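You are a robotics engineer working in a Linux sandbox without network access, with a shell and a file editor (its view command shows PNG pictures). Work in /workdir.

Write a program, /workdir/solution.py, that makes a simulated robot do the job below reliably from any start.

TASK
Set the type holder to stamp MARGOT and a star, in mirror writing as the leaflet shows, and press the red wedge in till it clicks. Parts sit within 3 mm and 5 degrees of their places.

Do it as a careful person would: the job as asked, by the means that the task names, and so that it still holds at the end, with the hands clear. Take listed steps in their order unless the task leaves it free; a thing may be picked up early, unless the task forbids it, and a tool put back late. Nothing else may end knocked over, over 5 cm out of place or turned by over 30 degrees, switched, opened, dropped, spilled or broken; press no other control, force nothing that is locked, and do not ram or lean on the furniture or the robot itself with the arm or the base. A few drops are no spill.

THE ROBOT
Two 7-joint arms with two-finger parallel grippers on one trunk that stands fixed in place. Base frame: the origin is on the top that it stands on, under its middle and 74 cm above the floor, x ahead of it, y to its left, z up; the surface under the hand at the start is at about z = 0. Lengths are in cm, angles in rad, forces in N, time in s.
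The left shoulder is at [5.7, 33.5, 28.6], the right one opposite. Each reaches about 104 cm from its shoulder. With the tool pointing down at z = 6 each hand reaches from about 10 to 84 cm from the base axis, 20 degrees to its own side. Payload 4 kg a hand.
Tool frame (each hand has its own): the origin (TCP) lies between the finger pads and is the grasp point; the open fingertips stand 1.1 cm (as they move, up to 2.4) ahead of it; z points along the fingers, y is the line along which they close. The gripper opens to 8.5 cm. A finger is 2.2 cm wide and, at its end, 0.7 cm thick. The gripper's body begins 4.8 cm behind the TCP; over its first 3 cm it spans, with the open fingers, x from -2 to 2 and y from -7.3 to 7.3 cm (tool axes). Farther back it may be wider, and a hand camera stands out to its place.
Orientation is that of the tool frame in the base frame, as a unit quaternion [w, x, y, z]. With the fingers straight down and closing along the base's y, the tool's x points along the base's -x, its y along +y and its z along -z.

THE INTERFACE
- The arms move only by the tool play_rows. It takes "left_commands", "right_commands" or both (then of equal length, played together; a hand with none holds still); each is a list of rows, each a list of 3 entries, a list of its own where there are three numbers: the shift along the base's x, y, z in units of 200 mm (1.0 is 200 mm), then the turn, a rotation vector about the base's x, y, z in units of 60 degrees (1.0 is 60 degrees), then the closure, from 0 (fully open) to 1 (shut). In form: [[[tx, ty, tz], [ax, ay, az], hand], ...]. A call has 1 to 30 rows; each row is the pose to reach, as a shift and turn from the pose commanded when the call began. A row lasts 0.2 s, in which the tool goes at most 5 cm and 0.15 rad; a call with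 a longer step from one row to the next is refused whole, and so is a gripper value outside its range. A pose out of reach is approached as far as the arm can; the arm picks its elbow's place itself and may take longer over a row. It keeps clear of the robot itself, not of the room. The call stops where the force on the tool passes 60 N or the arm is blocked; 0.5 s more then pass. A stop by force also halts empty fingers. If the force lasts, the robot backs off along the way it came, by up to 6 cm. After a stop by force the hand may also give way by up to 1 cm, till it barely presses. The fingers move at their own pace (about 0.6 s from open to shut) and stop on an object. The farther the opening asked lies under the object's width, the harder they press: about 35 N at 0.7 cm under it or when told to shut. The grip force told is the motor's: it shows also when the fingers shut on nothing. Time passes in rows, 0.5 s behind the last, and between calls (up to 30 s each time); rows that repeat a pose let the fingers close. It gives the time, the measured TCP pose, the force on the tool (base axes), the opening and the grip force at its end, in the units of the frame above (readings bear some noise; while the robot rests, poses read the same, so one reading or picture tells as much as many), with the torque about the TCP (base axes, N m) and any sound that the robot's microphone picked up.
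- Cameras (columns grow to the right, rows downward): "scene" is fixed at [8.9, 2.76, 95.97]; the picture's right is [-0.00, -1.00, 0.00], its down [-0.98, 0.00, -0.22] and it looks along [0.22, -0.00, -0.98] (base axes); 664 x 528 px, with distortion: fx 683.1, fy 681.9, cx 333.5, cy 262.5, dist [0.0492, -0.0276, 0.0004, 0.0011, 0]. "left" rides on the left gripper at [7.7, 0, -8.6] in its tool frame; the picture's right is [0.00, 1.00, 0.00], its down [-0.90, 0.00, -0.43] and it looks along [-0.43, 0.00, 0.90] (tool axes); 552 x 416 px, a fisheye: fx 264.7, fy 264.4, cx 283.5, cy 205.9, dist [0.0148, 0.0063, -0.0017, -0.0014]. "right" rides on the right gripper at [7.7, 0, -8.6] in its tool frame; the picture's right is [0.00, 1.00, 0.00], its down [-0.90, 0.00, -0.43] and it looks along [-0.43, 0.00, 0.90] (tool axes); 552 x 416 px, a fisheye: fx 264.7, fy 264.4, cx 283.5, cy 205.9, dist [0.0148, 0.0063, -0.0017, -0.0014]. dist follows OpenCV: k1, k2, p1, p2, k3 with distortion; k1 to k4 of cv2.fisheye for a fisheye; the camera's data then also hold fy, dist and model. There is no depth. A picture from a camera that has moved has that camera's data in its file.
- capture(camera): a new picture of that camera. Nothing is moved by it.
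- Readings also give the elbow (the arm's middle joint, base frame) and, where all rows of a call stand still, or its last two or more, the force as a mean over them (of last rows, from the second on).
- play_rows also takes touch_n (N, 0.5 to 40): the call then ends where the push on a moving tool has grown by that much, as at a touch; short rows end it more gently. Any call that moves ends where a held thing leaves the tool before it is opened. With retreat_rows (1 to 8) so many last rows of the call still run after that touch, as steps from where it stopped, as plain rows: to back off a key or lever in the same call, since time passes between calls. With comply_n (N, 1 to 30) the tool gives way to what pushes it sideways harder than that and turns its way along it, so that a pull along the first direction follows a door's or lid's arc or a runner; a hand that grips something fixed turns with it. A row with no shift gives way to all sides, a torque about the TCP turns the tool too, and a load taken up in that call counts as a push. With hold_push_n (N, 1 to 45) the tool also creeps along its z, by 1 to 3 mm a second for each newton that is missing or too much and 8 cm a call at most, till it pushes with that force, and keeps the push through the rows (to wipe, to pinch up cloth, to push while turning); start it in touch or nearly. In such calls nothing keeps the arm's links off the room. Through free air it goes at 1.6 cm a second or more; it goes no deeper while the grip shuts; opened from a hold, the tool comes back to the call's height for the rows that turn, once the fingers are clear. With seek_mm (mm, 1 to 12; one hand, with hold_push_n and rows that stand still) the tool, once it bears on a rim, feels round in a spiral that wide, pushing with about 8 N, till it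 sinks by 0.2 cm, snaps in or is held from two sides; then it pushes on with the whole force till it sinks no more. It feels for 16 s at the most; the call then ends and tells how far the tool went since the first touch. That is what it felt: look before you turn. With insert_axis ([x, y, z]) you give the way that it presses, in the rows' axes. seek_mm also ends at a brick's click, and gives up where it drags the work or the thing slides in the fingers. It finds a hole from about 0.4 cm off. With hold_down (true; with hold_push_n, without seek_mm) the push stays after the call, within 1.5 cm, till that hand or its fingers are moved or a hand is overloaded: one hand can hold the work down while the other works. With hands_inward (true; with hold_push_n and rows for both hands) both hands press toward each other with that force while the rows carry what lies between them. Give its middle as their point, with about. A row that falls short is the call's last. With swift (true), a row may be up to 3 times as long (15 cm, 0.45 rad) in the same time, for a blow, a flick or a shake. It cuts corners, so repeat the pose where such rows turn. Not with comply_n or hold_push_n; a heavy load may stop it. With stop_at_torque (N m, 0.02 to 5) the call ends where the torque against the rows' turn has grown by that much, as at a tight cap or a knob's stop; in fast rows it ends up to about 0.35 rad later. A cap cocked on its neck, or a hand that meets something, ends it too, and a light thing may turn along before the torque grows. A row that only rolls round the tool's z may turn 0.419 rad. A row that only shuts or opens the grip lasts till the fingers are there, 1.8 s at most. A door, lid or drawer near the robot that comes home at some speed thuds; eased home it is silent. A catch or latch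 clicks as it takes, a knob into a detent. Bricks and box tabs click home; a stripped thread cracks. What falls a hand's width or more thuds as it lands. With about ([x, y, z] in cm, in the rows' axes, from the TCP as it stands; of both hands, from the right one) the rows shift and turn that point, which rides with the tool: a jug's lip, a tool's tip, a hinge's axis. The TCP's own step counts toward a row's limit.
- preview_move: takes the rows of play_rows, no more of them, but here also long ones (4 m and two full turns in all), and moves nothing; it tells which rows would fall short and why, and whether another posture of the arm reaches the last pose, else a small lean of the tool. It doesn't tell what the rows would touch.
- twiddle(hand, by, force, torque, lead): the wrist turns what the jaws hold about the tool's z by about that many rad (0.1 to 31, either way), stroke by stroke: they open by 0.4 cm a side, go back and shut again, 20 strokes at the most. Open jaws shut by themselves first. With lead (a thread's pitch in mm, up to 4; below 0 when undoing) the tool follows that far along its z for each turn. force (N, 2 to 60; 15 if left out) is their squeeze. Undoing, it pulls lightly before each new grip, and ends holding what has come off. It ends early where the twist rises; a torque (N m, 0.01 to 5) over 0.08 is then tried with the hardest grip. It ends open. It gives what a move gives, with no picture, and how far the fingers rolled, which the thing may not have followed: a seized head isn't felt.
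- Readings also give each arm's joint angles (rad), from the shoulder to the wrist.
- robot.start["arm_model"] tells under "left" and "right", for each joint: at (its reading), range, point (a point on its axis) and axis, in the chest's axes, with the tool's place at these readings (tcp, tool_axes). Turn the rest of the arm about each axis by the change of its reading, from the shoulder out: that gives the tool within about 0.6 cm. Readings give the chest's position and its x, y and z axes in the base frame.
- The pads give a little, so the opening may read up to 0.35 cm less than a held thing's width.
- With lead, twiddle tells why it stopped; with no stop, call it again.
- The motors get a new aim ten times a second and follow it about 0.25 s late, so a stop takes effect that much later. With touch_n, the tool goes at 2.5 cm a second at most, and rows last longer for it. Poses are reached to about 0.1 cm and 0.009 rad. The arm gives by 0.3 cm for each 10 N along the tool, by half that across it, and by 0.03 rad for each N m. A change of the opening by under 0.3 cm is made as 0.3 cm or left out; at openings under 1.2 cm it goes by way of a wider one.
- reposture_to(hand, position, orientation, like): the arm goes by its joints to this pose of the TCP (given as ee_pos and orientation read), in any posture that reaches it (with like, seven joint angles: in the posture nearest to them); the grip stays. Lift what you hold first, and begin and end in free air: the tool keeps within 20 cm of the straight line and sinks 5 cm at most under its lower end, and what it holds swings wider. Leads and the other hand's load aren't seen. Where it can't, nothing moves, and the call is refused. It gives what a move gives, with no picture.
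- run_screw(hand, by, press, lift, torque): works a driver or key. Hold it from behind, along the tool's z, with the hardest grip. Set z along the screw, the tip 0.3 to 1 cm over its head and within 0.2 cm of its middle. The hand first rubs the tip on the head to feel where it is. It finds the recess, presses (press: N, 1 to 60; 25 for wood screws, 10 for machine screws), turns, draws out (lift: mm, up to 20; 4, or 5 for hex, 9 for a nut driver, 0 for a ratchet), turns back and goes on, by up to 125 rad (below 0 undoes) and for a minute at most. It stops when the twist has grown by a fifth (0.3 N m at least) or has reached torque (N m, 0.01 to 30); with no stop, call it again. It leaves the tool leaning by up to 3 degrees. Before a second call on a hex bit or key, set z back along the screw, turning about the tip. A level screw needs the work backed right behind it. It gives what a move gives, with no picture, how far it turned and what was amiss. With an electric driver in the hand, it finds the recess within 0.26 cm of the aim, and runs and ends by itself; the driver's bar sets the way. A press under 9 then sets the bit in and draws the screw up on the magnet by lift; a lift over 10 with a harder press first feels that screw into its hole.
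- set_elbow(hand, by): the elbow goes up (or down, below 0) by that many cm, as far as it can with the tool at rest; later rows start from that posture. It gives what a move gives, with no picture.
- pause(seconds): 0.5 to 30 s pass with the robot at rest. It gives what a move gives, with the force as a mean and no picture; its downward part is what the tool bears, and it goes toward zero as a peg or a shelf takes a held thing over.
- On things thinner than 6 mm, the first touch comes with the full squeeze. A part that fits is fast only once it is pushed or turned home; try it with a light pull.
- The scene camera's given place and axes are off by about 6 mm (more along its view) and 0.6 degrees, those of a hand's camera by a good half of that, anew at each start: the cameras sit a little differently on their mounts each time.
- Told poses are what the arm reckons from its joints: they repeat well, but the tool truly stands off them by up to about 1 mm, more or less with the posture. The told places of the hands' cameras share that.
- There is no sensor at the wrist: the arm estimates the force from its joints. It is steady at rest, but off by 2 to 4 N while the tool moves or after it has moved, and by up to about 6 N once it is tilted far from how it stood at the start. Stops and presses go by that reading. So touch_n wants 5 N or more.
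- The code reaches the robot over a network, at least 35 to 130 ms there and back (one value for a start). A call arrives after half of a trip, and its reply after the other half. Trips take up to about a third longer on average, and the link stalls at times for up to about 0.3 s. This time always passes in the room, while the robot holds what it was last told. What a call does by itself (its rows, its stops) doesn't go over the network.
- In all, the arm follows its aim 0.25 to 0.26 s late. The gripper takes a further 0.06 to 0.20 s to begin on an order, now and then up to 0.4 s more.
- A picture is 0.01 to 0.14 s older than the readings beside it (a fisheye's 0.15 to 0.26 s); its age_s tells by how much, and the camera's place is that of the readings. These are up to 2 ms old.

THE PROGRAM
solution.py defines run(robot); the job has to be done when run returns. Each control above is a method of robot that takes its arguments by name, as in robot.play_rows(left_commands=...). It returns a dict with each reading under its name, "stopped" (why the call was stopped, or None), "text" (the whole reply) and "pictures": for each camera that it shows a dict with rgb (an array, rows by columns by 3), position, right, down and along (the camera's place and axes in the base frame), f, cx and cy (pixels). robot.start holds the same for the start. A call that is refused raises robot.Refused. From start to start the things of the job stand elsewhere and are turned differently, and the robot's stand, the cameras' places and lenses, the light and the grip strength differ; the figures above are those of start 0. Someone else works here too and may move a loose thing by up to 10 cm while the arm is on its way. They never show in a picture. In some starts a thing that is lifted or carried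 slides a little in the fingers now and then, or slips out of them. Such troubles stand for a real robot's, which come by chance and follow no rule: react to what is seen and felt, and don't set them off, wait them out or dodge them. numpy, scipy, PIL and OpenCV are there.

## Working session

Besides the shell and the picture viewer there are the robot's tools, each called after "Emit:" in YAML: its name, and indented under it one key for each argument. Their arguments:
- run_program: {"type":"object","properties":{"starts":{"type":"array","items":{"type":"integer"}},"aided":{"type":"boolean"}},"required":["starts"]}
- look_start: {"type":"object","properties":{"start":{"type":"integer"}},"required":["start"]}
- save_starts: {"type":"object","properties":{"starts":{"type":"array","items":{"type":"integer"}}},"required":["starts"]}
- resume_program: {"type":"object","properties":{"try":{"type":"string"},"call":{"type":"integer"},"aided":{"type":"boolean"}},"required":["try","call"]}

Start 0 reads:
clock: 0.0
left_ee_pos: [41.41, 19.96, 33.63]
left_orientation: [0.0, 0.0, 1.0, 0.0]
left_ft_force: [0.0, 0.0, 0.0]
left_moment: [0.0, 0.0, 0.0]
left_opening: 8.53
left_finger_force: 0.1
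left_joint angles: [-0.489, 0.347, -1.157, 1.56, 0.319, 1.443, 2.452]
left_elbow: [17.69, 40.31, 68.41]
right_ee_pos: [42.07, -18.54, 33.72]
right_orientation: [0.0, 0.0, 1.0, 0.0]
right_ft_force: [0.0, 0.0, 0.0]
right_moment: [0.0, 0.0, 0.0]
right_opening: 8.53
right_finger_force: 0.1
right_joint angles: [-0.248, 0.279, -0.829, 1.529, 0.206, 1.424, 2.55]
right_elbow: [16.6, -36.4, 69.18]
chest position: [-0.02, 0.01, 28.58]
chest axes: [[1.0, 0.0004, 0.0], [-0.0004, 1.0, 0.0], [0.0, 0.0, 1.0]]
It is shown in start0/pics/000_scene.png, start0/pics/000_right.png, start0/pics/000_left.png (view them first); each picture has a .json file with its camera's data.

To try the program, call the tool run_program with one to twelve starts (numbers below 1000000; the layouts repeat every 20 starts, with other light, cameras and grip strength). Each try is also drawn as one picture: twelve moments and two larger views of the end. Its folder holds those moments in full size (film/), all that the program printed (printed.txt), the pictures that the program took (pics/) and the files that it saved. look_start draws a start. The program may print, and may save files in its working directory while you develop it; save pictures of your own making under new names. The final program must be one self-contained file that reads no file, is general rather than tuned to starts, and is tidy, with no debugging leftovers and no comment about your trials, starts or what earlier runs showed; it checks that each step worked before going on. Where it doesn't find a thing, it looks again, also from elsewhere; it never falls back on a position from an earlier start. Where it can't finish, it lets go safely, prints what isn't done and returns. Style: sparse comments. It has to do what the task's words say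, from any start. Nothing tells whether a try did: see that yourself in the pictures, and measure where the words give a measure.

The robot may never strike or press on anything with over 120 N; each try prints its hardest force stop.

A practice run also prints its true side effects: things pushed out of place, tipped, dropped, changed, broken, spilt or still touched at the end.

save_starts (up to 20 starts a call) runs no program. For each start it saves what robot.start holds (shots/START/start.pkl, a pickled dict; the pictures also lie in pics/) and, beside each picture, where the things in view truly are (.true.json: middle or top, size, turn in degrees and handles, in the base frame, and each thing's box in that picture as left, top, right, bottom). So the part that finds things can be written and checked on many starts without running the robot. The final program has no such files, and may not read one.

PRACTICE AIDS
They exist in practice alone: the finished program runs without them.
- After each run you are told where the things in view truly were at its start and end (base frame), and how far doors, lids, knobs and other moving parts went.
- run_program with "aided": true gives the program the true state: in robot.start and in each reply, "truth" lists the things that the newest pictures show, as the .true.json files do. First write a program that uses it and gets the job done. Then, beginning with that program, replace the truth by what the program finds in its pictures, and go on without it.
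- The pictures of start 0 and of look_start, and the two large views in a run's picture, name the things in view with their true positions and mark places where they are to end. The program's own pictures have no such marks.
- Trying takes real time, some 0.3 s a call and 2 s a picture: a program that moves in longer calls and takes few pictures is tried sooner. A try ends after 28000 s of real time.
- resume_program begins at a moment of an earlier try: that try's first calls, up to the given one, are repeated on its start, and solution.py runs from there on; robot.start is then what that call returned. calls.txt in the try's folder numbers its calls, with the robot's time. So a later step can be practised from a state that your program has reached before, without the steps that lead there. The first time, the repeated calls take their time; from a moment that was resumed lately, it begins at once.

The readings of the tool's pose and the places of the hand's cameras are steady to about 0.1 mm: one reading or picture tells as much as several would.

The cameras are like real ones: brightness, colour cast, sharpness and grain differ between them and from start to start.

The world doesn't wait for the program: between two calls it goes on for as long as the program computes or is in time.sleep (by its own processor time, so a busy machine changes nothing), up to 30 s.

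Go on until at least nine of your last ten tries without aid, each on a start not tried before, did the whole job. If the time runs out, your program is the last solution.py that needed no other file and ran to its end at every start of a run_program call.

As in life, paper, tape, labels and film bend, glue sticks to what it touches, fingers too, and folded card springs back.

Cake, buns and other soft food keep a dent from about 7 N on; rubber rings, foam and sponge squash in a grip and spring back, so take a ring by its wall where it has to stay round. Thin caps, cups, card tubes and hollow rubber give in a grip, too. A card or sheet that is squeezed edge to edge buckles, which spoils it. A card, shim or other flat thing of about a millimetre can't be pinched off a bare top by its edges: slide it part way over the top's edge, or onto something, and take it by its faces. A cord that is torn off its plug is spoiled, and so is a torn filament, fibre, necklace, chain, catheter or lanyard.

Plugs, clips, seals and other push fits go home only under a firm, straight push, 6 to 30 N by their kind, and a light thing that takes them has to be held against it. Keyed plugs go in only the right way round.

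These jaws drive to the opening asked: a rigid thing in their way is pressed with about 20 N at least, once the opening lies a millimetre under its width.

```bash
cd /workdir; ls -laR . | head -50; cat start0/pics/*.json
```

```text
.:
total 16
drwxr-xr-x  4 agent agent 4096 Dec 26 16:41 .
drwxr-xr-x 22 root  root  4096 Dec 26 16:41 ..
drwxr-xr-x  2 agent agent 4096 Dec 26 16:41 pics
drwxr-xr-x  3 agent agent 4096 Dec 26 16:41 start0

./pics:
total 8
drwxr-xr-x 2 agent agent 4096 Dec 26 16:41 .
drwxr-xr-x 4 agent agent 4096 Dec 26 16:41 ..

./start0:
total 12
drwxr-xr-x 3 agent agent 4096 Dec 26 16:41 .
drwxr-xr-x 4 agent agent 4096 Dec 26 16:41 ..
drwxr-xr-x 2 agent agent 4096 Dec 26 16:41 pics

./start0/pics:
total 1092
drwxr-xr-x 2 agent agent   4096 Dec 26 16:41 .
drwxr-xr-x 3 agent agent   4096 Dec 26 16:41 ..
-rw-r--r-- 1 agent agent    271 Jan  1  1970 000_left.json
-rw-r--r-- 1 agent agent 317594 Jan  1  1970 000_left.png
-rw-r--r-- 1 agent agent    270 Jan  1  1970 000_right.json
-rw-r--r-- 1 agent agent 291568 Jan  1  1970 000_right.png
-rw-r--r-- 1 agent agent    268 Jan  1  1970 000_scene.json
-rw-r--r-- 1 agent agent 482763 Jan  1  1970 000_scene.png
{"position": [33.72, 20.01, 42.25], "right": [-0.0016, 1.0, -0.0008], "down": [0.9022, 0.0018, 0.4314], "along": [0.4314, -0.0001, -0.9022], "f": 264.7, "cx": 283.5, "cy": 205.9, "fy": 264.4, "dist": [0.0148, 0.0063, -0.0017, -0.0014], "model": "fisheye", "age_s": 0.167}{"position": [34.39, -18.53, 42.36], "right": [-0.0019, 1.0, -0.0003], "down": [0.9025, 0.0018, 0.4307], "along": [0.4307, 0.0005, -0.9025], "f": 264.7, "cx": 283.5, "cy": 205.9, "fy": 264.4, "dist": [0.0148, 0.0063, -0.0017, -0.0014], "model": "fisheye", "age_s": 0.17}{"position": [8.9, 2.76, 95.97], "right": [-0.0023, -1.0, 0.0], "down": [-0.9753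, 0.0023, -0.2208], "along": [0.2208, -0.0005, -0.9753], "f": 683.1, "cx": 333.5, "cy": 262.5, "fy": 681.9, "dist": [0.0492, -0.0276, 0.0004, 0.0011, 0], "model": "radial", "age_s": 0.082}
```

View /workdir/start0/pics/000_scene.png

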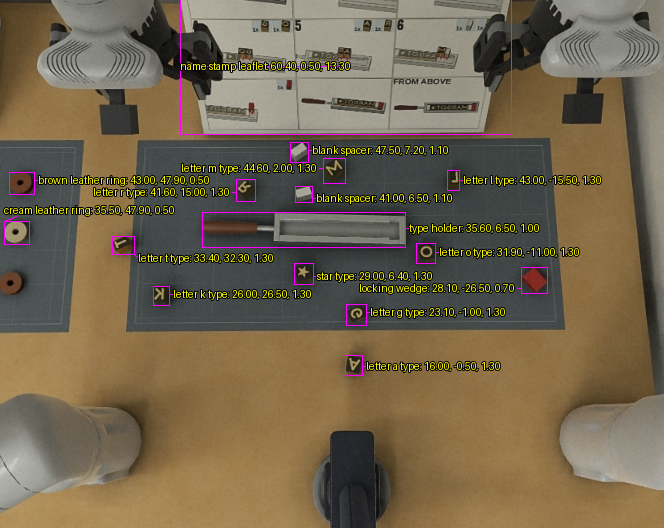

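View /workdir/start0/pics/000_right.png

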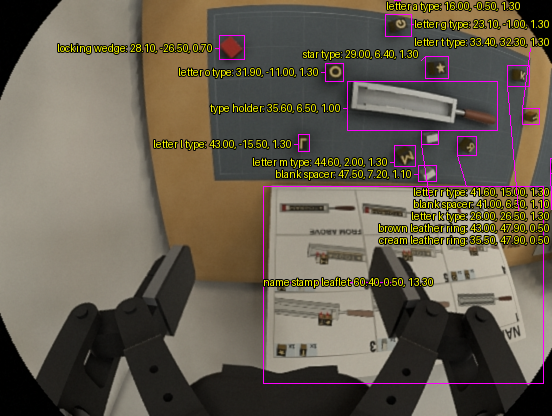

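View /workdir/start0/pics/000_left.png

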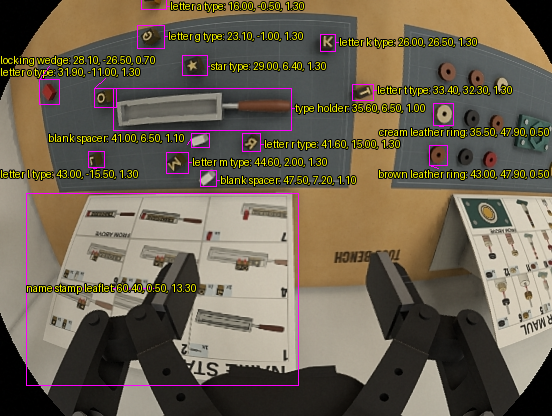

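Emit:
save_starts:
  starts: [0,1,2,3,4,5,6,7,8,9,10,11,12,13,14,15,16,17,18,19]

```text
shots/0: start.pkl, pics/000_scene.true.json, pics/000_right.true.json, pics/000_left.true.json
shots/1: start.pkl, pics/000_scene.true.json, pics/000_right.true.json, pics/000_left.true.json
shots/2: start.pkl, pics/000_scene.true.json, pics/000_right.true.json, pics/000_left.true.json
shots/3: start.pkl, pics/000_scene.true.json, pics/000_right.true.json, pics/000_left.true.json
shots/4: start.pkl, pics/000_scene.true.json, pics/000_right.true.json, pics/000_left.true.json
shots/5: start.pkl, pics/000_scene.true.json, pics/000_right.true.json, pics/000_left.true.json
shots/6: start.pkl, pics/000_scene.true.json, pics/000_right.true.json, pics/000_left.true.json
shots/7: start.pkl, pics/000_scene.true.json, pics/000_right.true.json, pics/000_left.true.json
shots/8: start.pkl, pics/000_scene.true.json, pics/000_right.true.json, pics/000_left.true.json
shots/9: start.pkl, pics/000_scene.true.json, pics/000_right.true.json, pics/000_left.true.json
shots/10: start.pkl, pics/000_scene.true.json, pics/000_right.true.json, pics/000_left.true.json
shots/11: start.pkl, pics/000_scene.true.json, pics/000_right.true.json, pics/000_left.true.json
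shots/12: start.pkl, pics/000_scene.true.json, pics/000_right.true.json, pics/000_left.true.json
shots/13: start.pkl, pics/000_scene.true.json, pics/000_right.true.json, pics/000_left.true.json
shots/14: start.pkl, pics/000_scene.true.json, pics/000_right.true.json, pics/000_left.true.json
shots/15: start.pkl, pics/000_scene.true.json, pics/000_right.true.json, pics/000_left.true.json
shots/16: start.pkl, pics/000_scene.true.json, pics/000_right.true.json, pics/000_left.true.json
shots/17: start.pkl, pics/000_scene.true.json, pics/000_right.true.json, pics/000_left.true.json
shots/18: start.pkl, pics/000_scene.true.json, pics/000_right.true.json, pics/000_left.true.json
shots/19: start.pkl, pics/000_scene.true.json, pics/000_right.true.json, pics/000_left.true.json
```

```bash
cd /workdir; nproc; free -g; python3 -V; python3 -c "import cv2,scipy,numpy;print(cv2.__version__,scipy.__version__,numpy.__version__)"; pip list 2>/dev/null | head -80
```

```text
2
               total        used        free      shared  buff/cache   available
Mem:               3           0           3           0           0           3
Swap:              0           0           0
Python 3.13.15
4.12.0 1.16.1 2.3.5
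```

```bash
cd /workdir; ls -R shots/0; cat shots/0/pics/000_scene.true.json; echo; python3 -c "
import pickle
d=pickle.load(open('shots/0/start.pkl','rb'))
for k,v in d.items():
    if k=='pictures':
        for c,p in v.items():
            print(c,{a:(b if a!='rgb' else b.shape) for a,b in p.items()})
    else: print(k,repr(v))
"
```

```text
shots/0:
pics
start.pkl

shots/0/pics:
000_left.json
000_left.png
000_left.true.json
000_right.json
000_right.png
000_right.true.json
000_scene.json
000_scene.png
000_scene.true.json
{"time_s": 0.0, "things": [{"name": "type holder", "centre": [35.6, 6.5, 1.0], "size": [29.3, 4.2, 2.0], "yaw": -92.0, "tilt": 0, "foot_top_z": [0.0, 2.0], "box": [202, 212, 405, 247]}, {"name": "blank spacer", "centre": [47.5, 7.2, 1.1], "size": [1.2, 2.2, 2.2], "yaw": 35.0, "tilt": 0, "foot_top_z": [0.0, 2.3], "box": [290, 142, 308, 162]}, {"name": "star type", "centre": [29.0, 6.4, 1.3], "size": [2.2, 2.2, 2.5], "yaw": 105.0, "tilt": 0, "foot_top_z": [0.0, 2.5], "box": [294, 263, 313, 284]}, {"name": "letter t type", "centre": [33.4, 32.3, 1.3], "size": [1.4, 2.2, 2.5], "yaw": 26.0, "tilt": 0, "foot_top_z": [0.0, 2.5], "box": [112, 236, 134, 254]}, {"name": "letter o type", "centre": [31.9, -11.0, 1.3], "size": [2.0, 2.2, 2.5], "yaw": 98.0, "tilt": 0, "foot_top_z": [0.0, 2.5], "box": [416, 243, 435, 263]}, {"name": "letter g type", "centre": [23.1, -1.0, 1.3], "size": [1.8, 2.2, 2.5], "yaw": 24.0, "tilt": 0, "foot_top_z": [0.0, 2.5], "box": [346, 304, 366, 325]}, {"name": "letter r type", "centre": [41.6, 15.0, 1.3], "size": [1.6, 2.2, 2.5], "yaw": 49.0, "tilt": 0, "foot_top_z": [0.0, 2.5], "box": [236, 179, 255, 201]}, {"name": "letter a type", "centre": [16.0, -0.5, 1.3], "size": [1.9, 2.2, 2.5], "yaw": 78.0, "tilt": 0, "foot_top_z": [0.0, 2.5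], "box": [345, 355, 362, 375]}, {"name": "letter m type", "centre": [44.6, 2.0, 1.3], "size": [2.3, 2.2, 2.5], "yaw": -56.0, "tilt": 0, "foot_top_z": [0.0, 2.5], "box": [323, 158, 345, 183]}, {"name": "blank spacer", "centre": [41.0, 6.5, 1.1], "size": [1.2, 2.2, 2.2], "yaw": -163.0, "tilt": 0, "foot_top_z": [0.0, 2.3], "box": [295, 186, 312, 202]}, {"name": "locking wedge", "centre": [28.1, -26.5, 0.7], "size": [1.4, 2.8, 2.2], "yaw": -51.0, "tilt": 90, "foot_top_z": [0.0, 1.4], "box": [521, 267, 547, 293]}, {"name": "letter l type", "centre": [43.0, -15.5, 1.3], "size": [1.3, 2.2, 2.5], "yaw": -90.0, "tilt": 0, "foot_top_z": [0.0, 2.5], "box": [447, 170, 459, 190]}, {"name": "name stamp leaflet", "centre": [60.4, 0.5, 13.3], "size": [42.0, 19.3, 26.5], "yaw": -90.0, "tilt": 0, "foot_top_z": [0.0, 26.5], "box": [180, -4, 511, 134]}, {"name": "letter k type", "centre": [26.0, 26.5, 1.3], "size": [1.6, 2.2, 2.5], "yaw": -90.0, "tilt": 0, "foot_top_z": [0.0, 2.5], "box": [153, 286, 169, 305]}, {"name": "brown leather ring", "centre": [43.0, 47.9, 0.5], "size": [3.2, 3.2, 1.0], "yaw": -90.0, "tilt": 0, "foot_top_z": [0.0, 1.0], "box": [9, 172, 34, 194]}, {"name": "cream leather ring", "centre": [35.5, 47.9, 0.5], "size": [3.2, 3.2, 1.0], "yaw": -90.0, "tilt": 0, "foot_top_z": [0.0, 1.0], "box": [4, 221, 29, 244]}]}
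stopped None
text 'clock: 0.0\nleft_ee_pos: [41.41, 19.96, 33.63]\nleft_orientation: [0.0, 0.0, 1.0, 0.0]\nleft_ft_force: [0.0, 0.0, 0.0]\nleft_moment: [0.0, 0.0, 0.0]\nleft_opening: 8.53\nleft_finger_force: 0.1\nleft_joint angles: [-0.489, 0.347, -1.157, 1.56, 0.319, 1.443, 2.452]\nleft_elbow: [17.69, 40.31, 68.41]\nright_ee_pos: [42.07, -18.54, 33.72]\nright_orientation: [0.0, 0.0, 1.0, 0.0]\nright_ft_force: [0.0, 0.0, 0.0]\nright_moment: [0.0, 0.0, 0.0]\nright_opening: 8.53\nright_finger_force: 0.1\nright_joint angles: [-0.248, 0.279, -0.829, 1.529, 0.206, 1.424, 2.55]\nright_elbow: [16.6, -36.4, 69.18]\nchest position: [-0.02, 0.01, 28.58]\nchest axes: [[1.0, 0.0004, 0.0], [-0.0004, 1.0, 0.0], [0.0, 0.0, 1.0]]'
clock 0.0
left_ee_pos [41.41, 19.96, 33.63]
left_orientation [0.0, 0.0, 1.0, 0.0]
left_ft_force [0.0, 0.0, 0.0]
left_moment [0.0, 0.0, 0.0]
left_opening 8.53
left_finger_force 0.1
left_joint angles [-0.489, 0.347, -1.157, 1.56, 0.319, 1.443, 2.452]
left_elbow [17.69, 40.31, 68.41]
right_ee_pos [42.07, -18.54, 33.72]
right_orientation [0.0, 0.0, 1.0, 0.0]
right_ft_force [0.0, 0.0, 0.0]
right_moment [0.0, 0.0, 0.0]
right_opening 8.53
right_finger_force 0.1
right_joint angles [-0.248, 0.279, -0.829, 1.529, 0.206, 1.424, 2.55]
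right_elbow [16.6, -36.4, 69.18]
chest position [-0.02, 0.01, 28.58]
chest axes [[1.0, 0.0004, 0.0], [-0.0004, 1.0, 0.0], [0.0, 0.0, 1.0]]
scene {'position': array([ 8.9 ,  2.76, 95.97]), 'right': array([-0.0023, -1.    ,  0.    ]), 'down': array([-0.9753,  0.0023, -0.2208]), 'along': array([ 2.208e-01, -5.000e-04, -9.753e-01]), 'f': 683.1, 'cx': 333.5, 'cy': 262.5, 'fy': 681.9, 'dist': array([ 0.0492, -0.0276,  0.0004,  0.0011,  0.    ]), 'model': 'radial', 'age_s': 0.082, 'rgb': (528, 664, 3)}
right {'position': array([ 34.39, -18.53,  42.36]), 'right': array([-1.9e-03,  1.0e+00, -3.0e-04]), 'down': array([0.9025, 0.0018, 0.4307]), 'along': array([ 4.307e-01,  5.000e-04, -9.025e-01]), 'f': 264.7, 'cx': 283.5, 'cy': 205.9, 'fy': 264.4, 'dist': array([ 0.0148,  0.0063, -0.0017, -0.0014]), 'model': 'fisheye', 'age_s': 0.17, 'rgb': (416, 552, 3)}
left {'position': array([33.72, 20.01, 42.25]), 'right': array([-1.6e-03,  1.0e+00, -8.0e-04]), 'down': array([0.9022, 0.0018, 0.4314]), 'along': array([ 4.314e-01, -1.000e-04, -9.022e-01]), 'f': 264.7, 'cx': 283.5, 'cy': 205.9, 'fy': 264.4, 'dist': array([ 0.0148,  0.0063, -0.0017, -0.0014]), 'model': 'fisheye', 'age_s': 0.167, 'rgb': (416, 552, 3)}
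arm_model {'left': {'at': [-0.48834, 0.3468, -1.15803, 1.56032, 0.31957, 1.44356, 2.45306], 'range': [[-3.05433, 3.05433], [-2.19911, 2.19911], [-3.05433, 3.05433], [0.03491, 2.53073], [-3.05433, 3.05433], [-2.04204, 2.04204], [-3.05433, 3.05433]], 'point': [[6.0, 33.0, -12.83], [5.75, 33.47, 0.0], [11.76, 37.39, 19.79], [17.71, 40.27, 39.77], [33.32, 26.65, 37.33], [41.42, 19.96, 35.99], [41.42, 19.94, 19.25]], 'axis': [[0.0, 0.0, -1.0], [-0.4692, 0.8831, 0.0], [0.3002, 0.1595, 0.9405], [0.5725, 0.7585, -0.3114], [0.7661, -0.6302, -0.1265], [0.6353, 0.7722, 0.0004], [0.0006, 0.0, -1.0]], 'slides': [False, False, False, False, False, False, False], 'tcp': [41.43, 19.94, 5.04], 'tool_axes': [[-1.0, -0.0001, -0.0006], [-0.0001, 1.0, 0.0], [0.0006, 0.0, -1.0]]}, 'right': {'at': [-0.24784, 0.27925, -0.82886, 1.52926, 0.20665, 1.42401, 2.5501], 'range': [[-3.05433, 3.05433], [-2.19911, 2.19911], [-3.05433, 3.05433], [0.03491, 2.53073], [-3.05433, 3.05433], [-2.04204, 2.04204], [-3.05433, 3.05433]], 'point': [[6.0, -33.0, -12.83], [5.87, -33.52, 0.0], [11.33, -35.56, 20.23], [16.62, -36.46, 40.58], [33.4, -24.42, 37.66], [42.09, -18.56, 36.11], [42.08, -18.54, 19.37]], 'axis': [[0.0, 0.0, 1.0], [0.2453, 0.9694, 0.0], [-0.2673, 0.0676, -0.9613], [-0.5212, 0.8289, 0.2032], [-0.8209, -0.5521, 0.1462], [-0.558, 0.8298, 0.0003], [0.0001, -0.0003, 1.0]], 'slides': [False, False, False, False, False, False, False], 'tcp': [42.07, -18.53, 5.16], 'tool_axes': [[-1.0, -0.0004, 0.0001], [-0.0004, 1.0, 0.0003], [-0.0001, 0.0003, -1.0]]}}
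```

```bash
cd /workdir; mkdir -p dev; python3 -c "
import cv2,numpy as np
for g in range(0,20,6):
    ims=[cv2.imread(f'shots/{i}/pics/000_scene.png') if i<20 else np.zeros((528,664,3),np.uint8) for i in range(g,g+6)]
    cv2.imwrite(f'dev/m{g}.png',np.vstack([np.hstack(ims[:3]),np.hstack(ims[3:])]))
"
```

```text
(no output)
```

View /workdir/dev/m0.png

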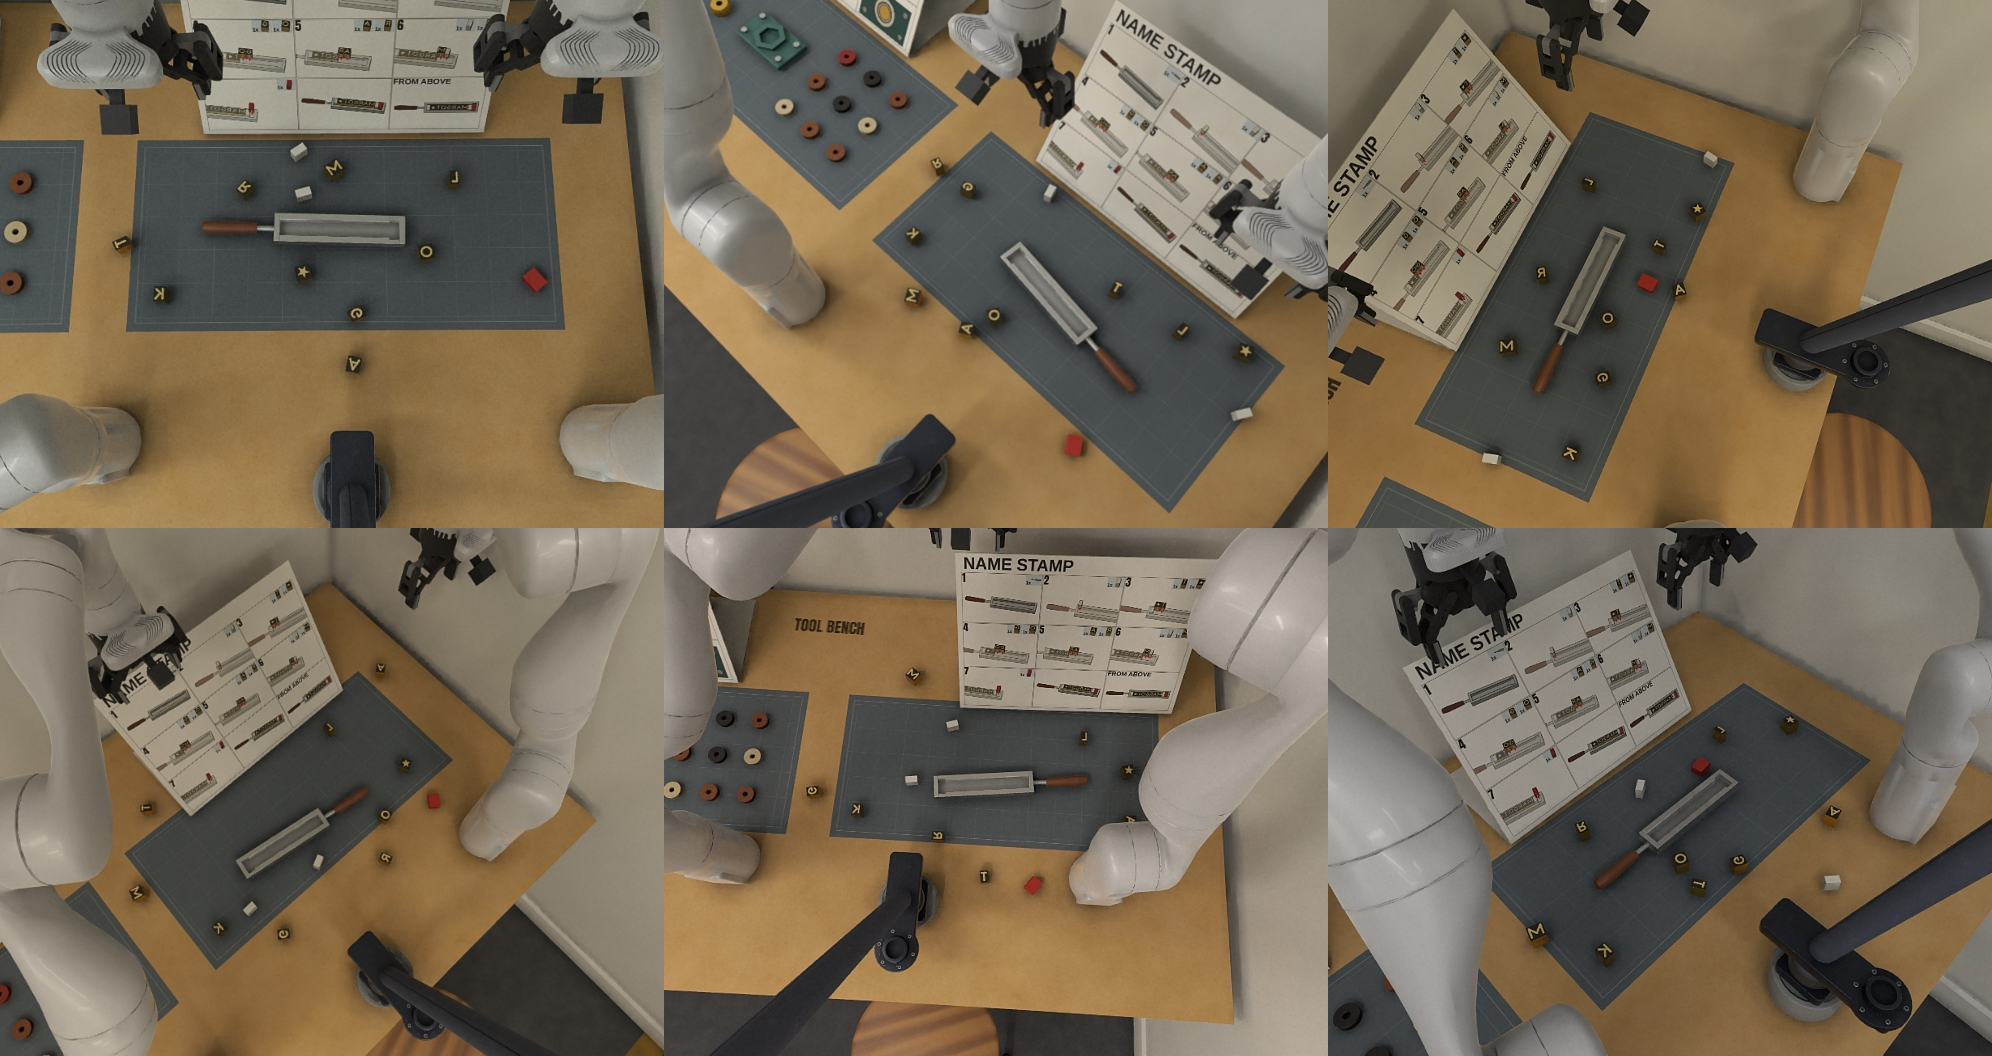

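```bash
cd /workdir; cat > dev/truth.py <<'E'
import json,pickle,numpy as np
def truth(i):
    out=[]
    for c in ('scene','left','right'):
        for t in json.load(open(f'/workdir/shots/{i}/pics/000_{c}.true.json'))['things']:
            if not any(o['name']==t['name'] and o['centre']==t['centre'] for o in out): out.append(t)
    return out
if __name__=='__main__':
  for i in range(20):
    d=pickle.load(open(f'/workdir/shots/{i}/start.pkl','rb'))
    print('---',i,'L',d['left_ee_pos'],'R',d['right_ee_pos'],'cam',d['pictures']['scene']['position'],round(d['pictures']['scene']['f']),d['pictures']['scene']['rgb'].shape, d['pictures']['left']['f'],d['pictures']['left']['rgb'].shape,d['pictures']['left'].get('model'))
    s=''
    for t in sorted(truth(i),key=lambda t:t['name']):
        n=t['name'].replace('letter ','').replace(' type','')
        if 'ring' in n: continue
        s+=f"{n}:{t['centre'][0]},{t['centre'][1]},{t['yaw']:.0f}"+(f",T{t['tilt']}" if t['tilt'] else '')+' | '
    print(s)
E
python3 dev/truth.py
```

```text
--- 0 L [41.41, 19.96, 33.63] R [42.07, -18.54, 33.72] cam [ 8.9   2.76 95.97] 683 (528, 664, 3) 264.7 (416, 552, 3) fisheye
blank spacer:47.5,7.2,35 | blank spacer:41.0,6.5,-163 | a:16.0,-0.5,78 | g:23.1,-1.0,24 | k:26.0,26.5,-90 | l:43.0,-15.5,-90 | m:44.6,2.0,-56 | o:31.9,-11.0,98 | r:41.6,15.0,49 | t:33.4,32.3,26 | locking wedge:28.1,-26.5,-51,T90 | name stamp leaflet:60.4,0.5,-90 | star:29.0,6.4,105 | type holder:35.6,6.5,-92 | 
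--- 1 L [42.06, 18.58, 30.69] R [43.01, -16.19, 32.42] cam [  3.79 -13.05 100.77] 652 (528, 664, 3) 264.7 (416, 552, 3) fisheye
blank spacer:47.3,15.2,-74 | blank spacer:39.0,-29.7,56 | a:20.5,8.9,27 | g:38.3,25.8,21 | k:26.0,26.5,-90 | l:43.0,-15.5,-90 | m:18.5,18.8,30 | o:24.9,7.2,-33 | r:38.0,32.7,160 | t:41.4,-3.9,-78 | locking wedge:18.7,-14.6,121,T90 | name stamp leaflet:60.4,0.5,-90 | star:46.8,-24.5,-160 | type holder:32.9,-1.5,82 | 
--- 2 L [46.57, 28.05, 33.63] R [42.08, -18.4, 30.82] cam [10.69 29.95 94.64] 606 (528, 664, 3) 264.7 (416, 552, 3) fisheye
blank spacer:36.4,31.5,104 | blank spacer:25.2,-28.8,75 | a:20.9,-3.1,-142 | g:26.3,14.7,-52 | k:26.0,26.5,-90 | l:43.0,-15.5,-90 | m:42.1,15.9,-151 | o:29.5,5.8,-34 | r:42.8,2.9,-147 | t:26.9,-9.2,-95 | locking wedge:26.3,-2.6,86,T90 | name stamp leaflet:59.4,-1.4,-89 | star:23.4,-17.9,55 | type holder:35.0,5.8,-90 | 
--- 3 L [54.34, -0.29, 34.28] R [41.09, -47.33, 28.64] cam [  3.87   9.34 103.35] 540 (528, 664, 3) 264.7 (416, 552, 3) fisheye
blank spacer:25.1,10.1,-178 | blank spacer:23.2,-5.1,-154 | a:46.3,-43.5,40 | g:17.3,8.4,146 | l:43.0,-25.5,-90 | m:41.2,23.7,168 | o:21.4,-21.0,-167 | r:15.1,-15.0,-68 | t:53.7,12.9,-35 | locking wedge:17.3,-30.6,53,T90 | name stamp leaflet:57.5,-13.2,-88 | star:26.5,-31.6,-61 | type holder:29.8,-7.8,82 | 
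--- 4 L [53.78, -7.7, 28.9] R [38.73, -49.31, 26.15] cam [ -4.53 -14.62  98.73] 535 (528, 664, 3) 264.7 (416, 552, 3) fisheye
blank spacer:34.2,-4.8,-162 | blank spacer:22.5,2.0,8 | a:16.9,-39.3,-179 | g:19.0,20.0,-166 | l:33.0,-30.5,-90 | m:44.1,3.8,-125 | o:17.4,-50.2,-75 | r:12.0,-3.9,-177 | t:5.0,-12.9,-83 | locking wedge:4.1,-21.9,53,T90 | name stamp leaflet:48.6,-26.6,-88 | star:26.7,-39.1,-163 | type holder:23.0,-16.9,97 | 
--- 5 L [53.77, 7.93, 30.64] R [47.03, -27.17, 25.51] cam [-9.15 35.07 77.96] 598 (528, 664, 3) 264.7 (416, 552, 3) fisheye
blank spacer:38.8,-6.8,-145 | blank spacer:6.2,-14.4,140 | a:13.2,-24.5,12 | g:17.7,-7.0,157 | k:21.0,16.5,-90 | l:38.0,-25.5,-90 | m:29.7,21.3,-107 | o:24.0,-1.1,-113 | r:38.8,5.6,72 | t:19.2,0.1,119 | locking wedge:35.5,-17.8,8,T90 | name stamp leaflet:55.5,-5.9,-88 | star:30.8,-36.3,77 | type holder:30.0,-4.2,-90 | 
--- 6 L [45.67, 5.47, 26.09] R [49.46, -37.13, 27.2] cam [ -6.33 -19.8   97.77] 498 (528, 664, 3) 264.7 (416, 552, 3) fisheye
blank spacer:19.1,4.2,-130 | blank spacer:9.9,-22.0,-21 | a:28.5,-19.2,52 | g:16.4,-0.7,74 | k:11.0,16.5,-90 | l:28.0,-25.5,-90 | m:24.1,-2.3,-93 | o:10.0,-4.8,-53 | r:15.8,11.2,107 | t:25.4,6.0,-8 | locking wedge:23.6,11.4,-33,T90 | name stamp leaflet:45.8,-9.5,-92 | star:18.3,-33.4,-5 | type holder:19.0,-10.9,4 | 
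--- 7 L [42.24, 18.31, 27.84] R [40.95, -20.95, 27.74] cam [ -2.02 -10.8   91.76] 693 (528, 664, 3) 264.7 (416, 552, 3) fisheye
blank spacer:41.1,19.1,105 | blank spacer:39.2,-24.9,-58 | a:23.0,-20.2,102 | g:35.1,17.5,-83 | k:26.0,26.5,-90 | l:43.0,-15.5,-90 | m:47.0,16.9,155 | o:16.5,5.4,161 | r:28.0,17.9,-148 | t:22.6,20.2,-31 | locking wedge:36.4,-31.6,138,T90 | name stamp leaflet:61.2,-1.0,-91 | star:34.2,-16.1,-121 | type holder:35.2,-1.8,-151 | 
--- 8 L [44.55, 11.33, 27.36] R [40.63, -21.49, 32.28] cam [ -1.     6.95 100.57] 700 (528, 664, 3) 264.7 (416, 552, 3) fisheye
blank spacer:13.3,2.6,60 | blank spacer:22.9,-35.1,91 | a:23.4,-27.4,126 | g:33.1,28.8,84 | k:16.0,21.5,-90 | l:33.0,-20.5,-90 | m:37.8,18.6,80 | o:26.6,-13.1,-176 | r:38.0,-3.4,27 | t:16.8,-12.6,24 | locking wedge:10.3,-23.9,-123,T90 | name stamp leaflet:51.1,-6.7,-89 | star:10.8,-5.1,-71 | type holder:27.5,4.7,-106 | 
--- 9 L [45.08, 9.02, 26.11] R [46.68, -33.72, 28.26] cam [-8.89 -0.89 80.64] 306 (528, 664, 3) 264.7 (416, 552, 3) fisheye
blank spacer:26.2,7.1,-112 | blank spacer:41.5,-5.5,94 | a:30.4,-1.1,-83 | g:34.4,-6.1,0 | k:26.0,21.5,-90 | l:43.0,-20.5,-90 | m:37.0,1.5,-24 | o:38.5,-14.4,140 | r:24.4,17.1,82 | t:25.5,-8.2,6 | locking wedge:42.2,10.0,146,T90 | name stamp leaflet:56.5,-1.7,-87 | star:23.5,-3.3,111 | type holder:45.3,-35.1,17 | 
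--- 10 L [54.25, -3.58, 34.65] R [33.62, -48.51, 25.74] cam [ -3.68  15.37 129.47] 662 (528, 664, 3) 264.7 (416, 552, 3) fisheye
blank spacer:49.7,6.3,113 | blank spacer:46.9,1.5,136 | a:45.6,-13.2,156 | g:13.8,-7.6,34 | l:43.0,-30.5,-90 | m:21.4,7.6,-69 | o:37.1,-41.0,-36 | r:34.6,-29.0,180 | t:20.0,-26.2,-11 | locking wedge:21.9,1.8,122,T90 | name stamp leaflet:60.1,-17.9,-91 | star:42.3,-44.1,113 | type holder:34.2,-6.6,-113 | 
--- 11 L [38.3, 25.46, 33.18] R [44.16, -12.81, 30.7] cam [-15.03  33.7  124.41] 700 (528, 664, 3) 264.7 (416, 552, 3) fisheye
blank spacer:31.0,24.7,-113 | blank spacer:15.3,-22.8,119 | a:38.5,-11.3,102 | g:4.2,7.2,150 | k:21.0,26.5,-90 | l:38.0,-15.5,-90 | m:36.8,21.0,177 | o:34.0,-23.9,-152 | r:23.7,32.0,-117 | t:24.6,20.5,90 | locking wedge:40.6,10.3,150,T90 | name stamp leaflet:55.8,2.2,-89 | star:24.0,-25.4,104 | type holder:21.5,3.3,135 | 
--- 12 L [42.18, 18.29, 27.18] R [42.42, -17.86, 27.71] cam [ 2.27 -6.22 94.68] 631 (528, 664, 3) 264.7 (416, 552, 3) fisheye
blank spacer:47.8,1.1,149 | blank spacer:35.8,-21.8,40 | a:16.4,-18.2,90 | g:44.3,30.1,-2 | k:26.0,26.5,-90 | l:43.0,-15.5,-90 | m:34.1,16.8,171 | o:35.1,-9.7,-86 | r:33.5,-15.4,-119 | t:23.2,9.1,62 | locking wedge:46.8,-6.5,-87,T90 | name stamp leaflet:60.8,-1.1,-90 | star:37.6,6.5,162 | type holder:28.3,-0.6,172 | 
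--- 13 L [41.38, 20.11, 29.62] R [48.74, -24.02, 27.32] cam [17.75 76.3  35.83] 700 (528, 664, 3) 264.7 (416, 552, 3) fisheye
blank spacer:22.3,10.0,-173 | blank spacer:41.4,-3.4,-156 | a:41.0,2.7,35 | g:27.4,-8.7,-2 | k:26.0,21.5,-90 | l:43.0,-20.5,-90 | m:52.4,17.2,-129 | o:33.8,-24.8,-34 | r:21.3,-6.6,-157 | t:28.3,16.1,-15 | locking wedge:12.5,3.1,-94,T90 | name stamp leaflet:59.1,-15.1,-96 | star:28.0,-0.1,-180 | type holder:34.6,-0.6,86 | 
--- 14 L [42.93, 16.52, 31.37] R [49.77, -21.86, 24.98] cam [ 0.66 20.44 99.  ] 607 (528, 664, 3) 264.7 (416, 552, 3) fisheye
blank spacer:21.2,4.6,13 | blank spacer:7.5,-18.0,-69 | a:20.6,-16.2,30 | g:8.3,0.7,173 | k:16.0,26.5,-90 | l:33.0,-15.5,-90 | m:33.9,-8.7,-55 | o:6.4,-13.0,-93 | r:28.2,27.5,-163 | t:36.5,24.9,71 | locking wedge:20.7,-1.7,90,T90 | name stamp leaflet:48.9,0.2,-93 | star:14.0,-2.1,13 | type holder:26.1,-0.9,-90 | 
--- 15 L [42.72, 17.13, 27.74] R [40.98, -20.79, 30.01] cam [-4.36  5.2  99.09] 604 (528, 664, 3) 264.7 (416, 552, 3) fisheye
blank spacer:43.9,30.8,-121 | blank spacer:34.8,-17.2,157 | a:42.4,-22.2,23 | g:22.5,5.5,97 | k:26.0,26.5,-90 | l:43.0,-15.5,-90 | m:20.3,19.4,83 | o:23.0,-8.0,22 | r:28.9,15.7,-128 | t:45.7,-2.1,-173 | locking wedge:25.8,-26.6,97,T90 | name stamp leaflet:59.2,-1.7,-90 | star:17.4,-8.1,-90 | type holder:37.6,7.9,-101 | 
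--- 16 L [42.38, 17.97, 33.54] R [40.44, -21.82, 27.89] cam [ 8.46 14.77 92.52] 485 (528, 664, 3) 264.7 (416, 552, 3) fisheye
blank spacer:26.3,8.9,18 | blank spacer:25.3,-1.9,124 | a:19.7,-28.0,-179 | g:17.6,-2.6,81 | k:21.0,26.5,-90 | l:38.0,-15.5,-90 | m:32.6,20.7,-6 | o:18.7,-19.2,-51 | r:23.0,17.7,-53 | t:7.0,19.0,-134 | locking wedge:42.1,-1.4,-84,T90 | name stamp leaflet:56.1,-1.0,-90 | star:30.4,-22.1,19 | type holder:33.1,2.7,-83 | 
--- 17 L [42.17, 18.37, 32.28] R [42.81, -16.78, 30.56] cam [  9.25 -12.23  95.25] 677 (528, 664, 3) 264.7 (416, 552, 3) fisheye
blank spacer:32.0,27.4,-103 | blank spacer:11.2,-17.5,154 | a:42.4,-8.4,-175 | g:34.0,22.0,68 | k:26.0,16.5,-90 | l:43.0,-25.5,-90 | m:42.5,4.5,-109 | o:29.7,3.7,66 | r:41.7,12.3,-37 | t:30.2,-28.7,139 | locking wedge:21.6,-11.3,-9,T90 | name stamp leaflet:59.4,-13.4,-92 | star:40.7,-1.5,-109 | type holder:35.0,-4.2,-90 | 
--- 18 L [51.94, 16.04, 24.39] R [40.66, -21.47, 33.35] cam [-2.25  3.67 93.03] 532 (528, 664, 3) 264.7 (416, 552, 3) fisheye
blank spacer:18.8,4.4,-39 | blank spacer:7.5,-12.2,114 | a:40.4,5.3,-137 | g:44.6,9.7,-116 | k:26.0,26.5,-90 | l:43.0,-15.5,-90 | m:22.6,15.6,-169 | o:43.3,-21.8,72 | r:27.3,17.5,-60 | t:12.9,-7.3,-37 | locking wedge:39.9,-5.8,-166,T90 | name stamp leaflet:61.1,0.9,-91 | star:27.2,-22.3,32 | type holder:32.4,-1.5,100 | 
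--- 19 L [54.27, 2.31, 33.82] R [31.52, -33.46, 33.78] cam [ 8.13  1.98 97.88] 486 (528, 664, 3) 264.7 (416, 552, 3) fisheye
blank spacer:34.8,-4.7,38 | blank spacer:41.6,-10.0,64 | a:29.8,1.0,71 | g:38.8,25.3,94 | l:38.0,-15.5,-90 | m:35.8,-9.7,161 | o:24.8,1.0,-4 | r:39.3,5.5,-65 | t:41.6,14.6,-28 | locking wedge:28.2,-21.5,16,T90 | name stamp leaflet:56.0,-0.2,-90 | star:40.7,-27.6,34 | type holder:13.9,-9.7,1 | 
```

View /workdir/dev/m6.png

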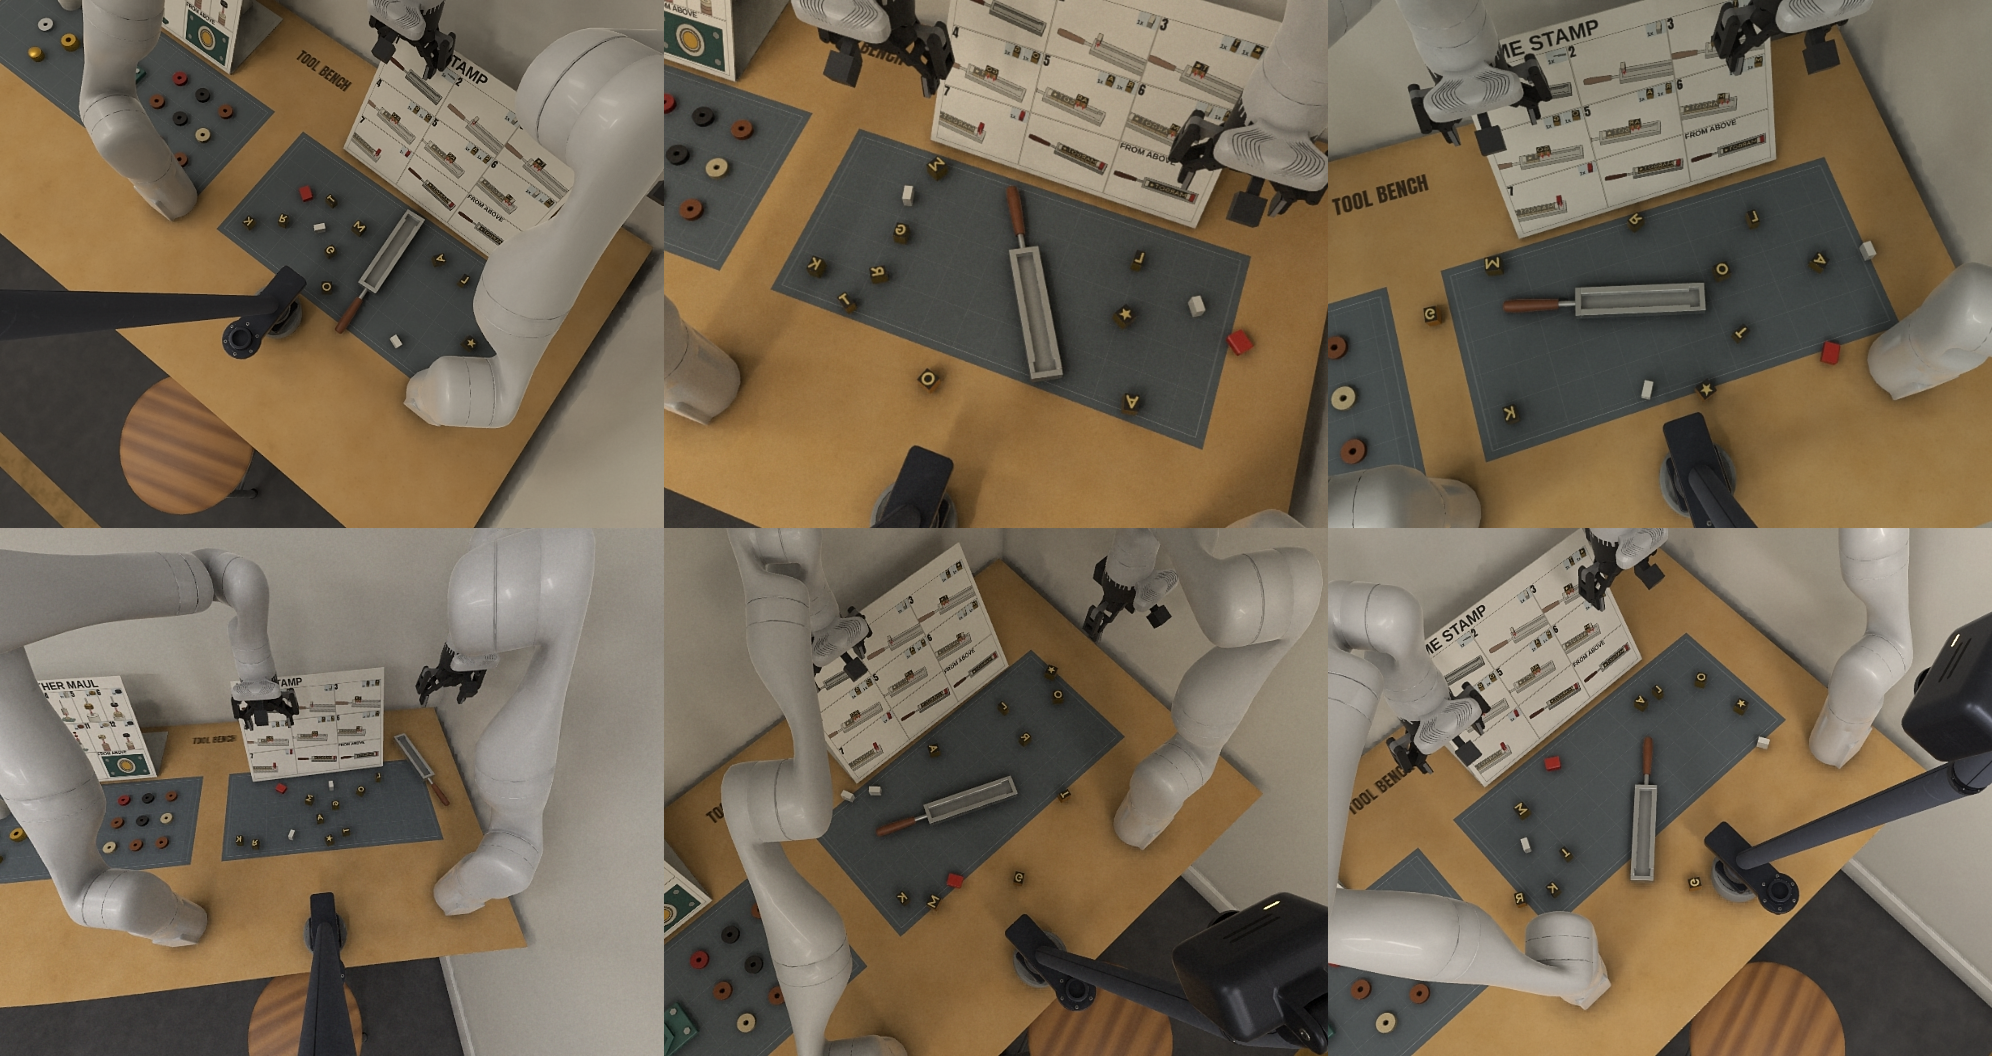

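Emit:
look_start:
  start: 1

```text
clock: 0.0
left_ee_pos: [42.06, 18.58, 30.69]
left_orientation: [0.0, 0.001, 1.0, 0.001]
left_ft_force: [0.0, 0.0, 0.0]
left_moment: [0.0, 0.0, 0.0]
left_opening: 8.5
left_finger_force: 0.0
left_joint angles: [-0.063, 0.25, -0.564, 1.614, 0.138, 1.318, 2.621]
left_elbow: [16.02, 34.3, 69.41]
right_ee_pos: [43.01, -16.19, 32.42]
right_orientation: [0.0, 0.0, 1.0, 0.0]
right_ft_force: [0.0, 0.0, 0.0]
right_moment: [0.0, 0.0, 0.0]
right_opening: 8.5
right_finger_force: 0.1
right_joint angles: [-0.134, 0.323, -0.768, 1.511, 0.225, 1.398, 2.494]
right_elbow: [18.69, -35.39, 68.62]
chest position: [-0.01, 0.0, 28.59]
chest axes: [[1.0, 0.0, 0.0], [0.0, 1.0, 0.0], [0.0, 0.0, 1.0]]
pictures: runs/002_start1/pics/000_scene.png, runs/002_start1/pics/000_right.png, runs/002_start1/pics/000_left.png
```

View /workdir/runs/002_start1/pics/000_scene.png

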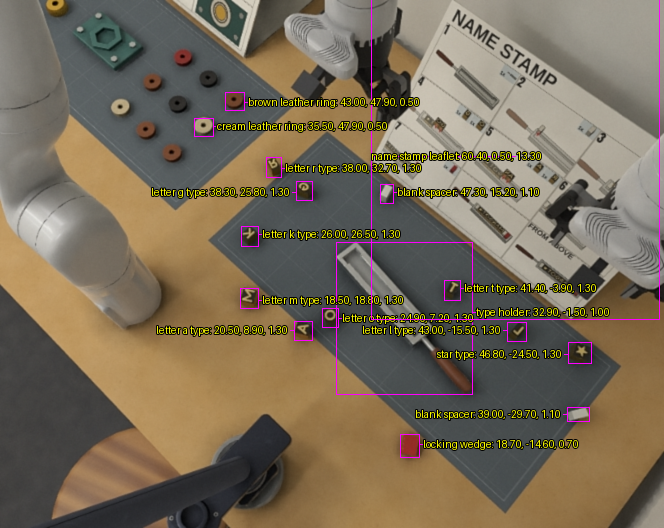

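```bash
cd /workdir; python3 -c "
import cv2,numpy as np
a=cv2.imread('shots/13/pics/000_scene.png'); b=cv2.imread('shots/19/pics/000_scene.png');c=cv2.imread('shots/12/pics/000_scene.png')
cv2.imwrite('dev/a.png',np.hstack([a,b,c]))
"
```

```text
(no output)
```

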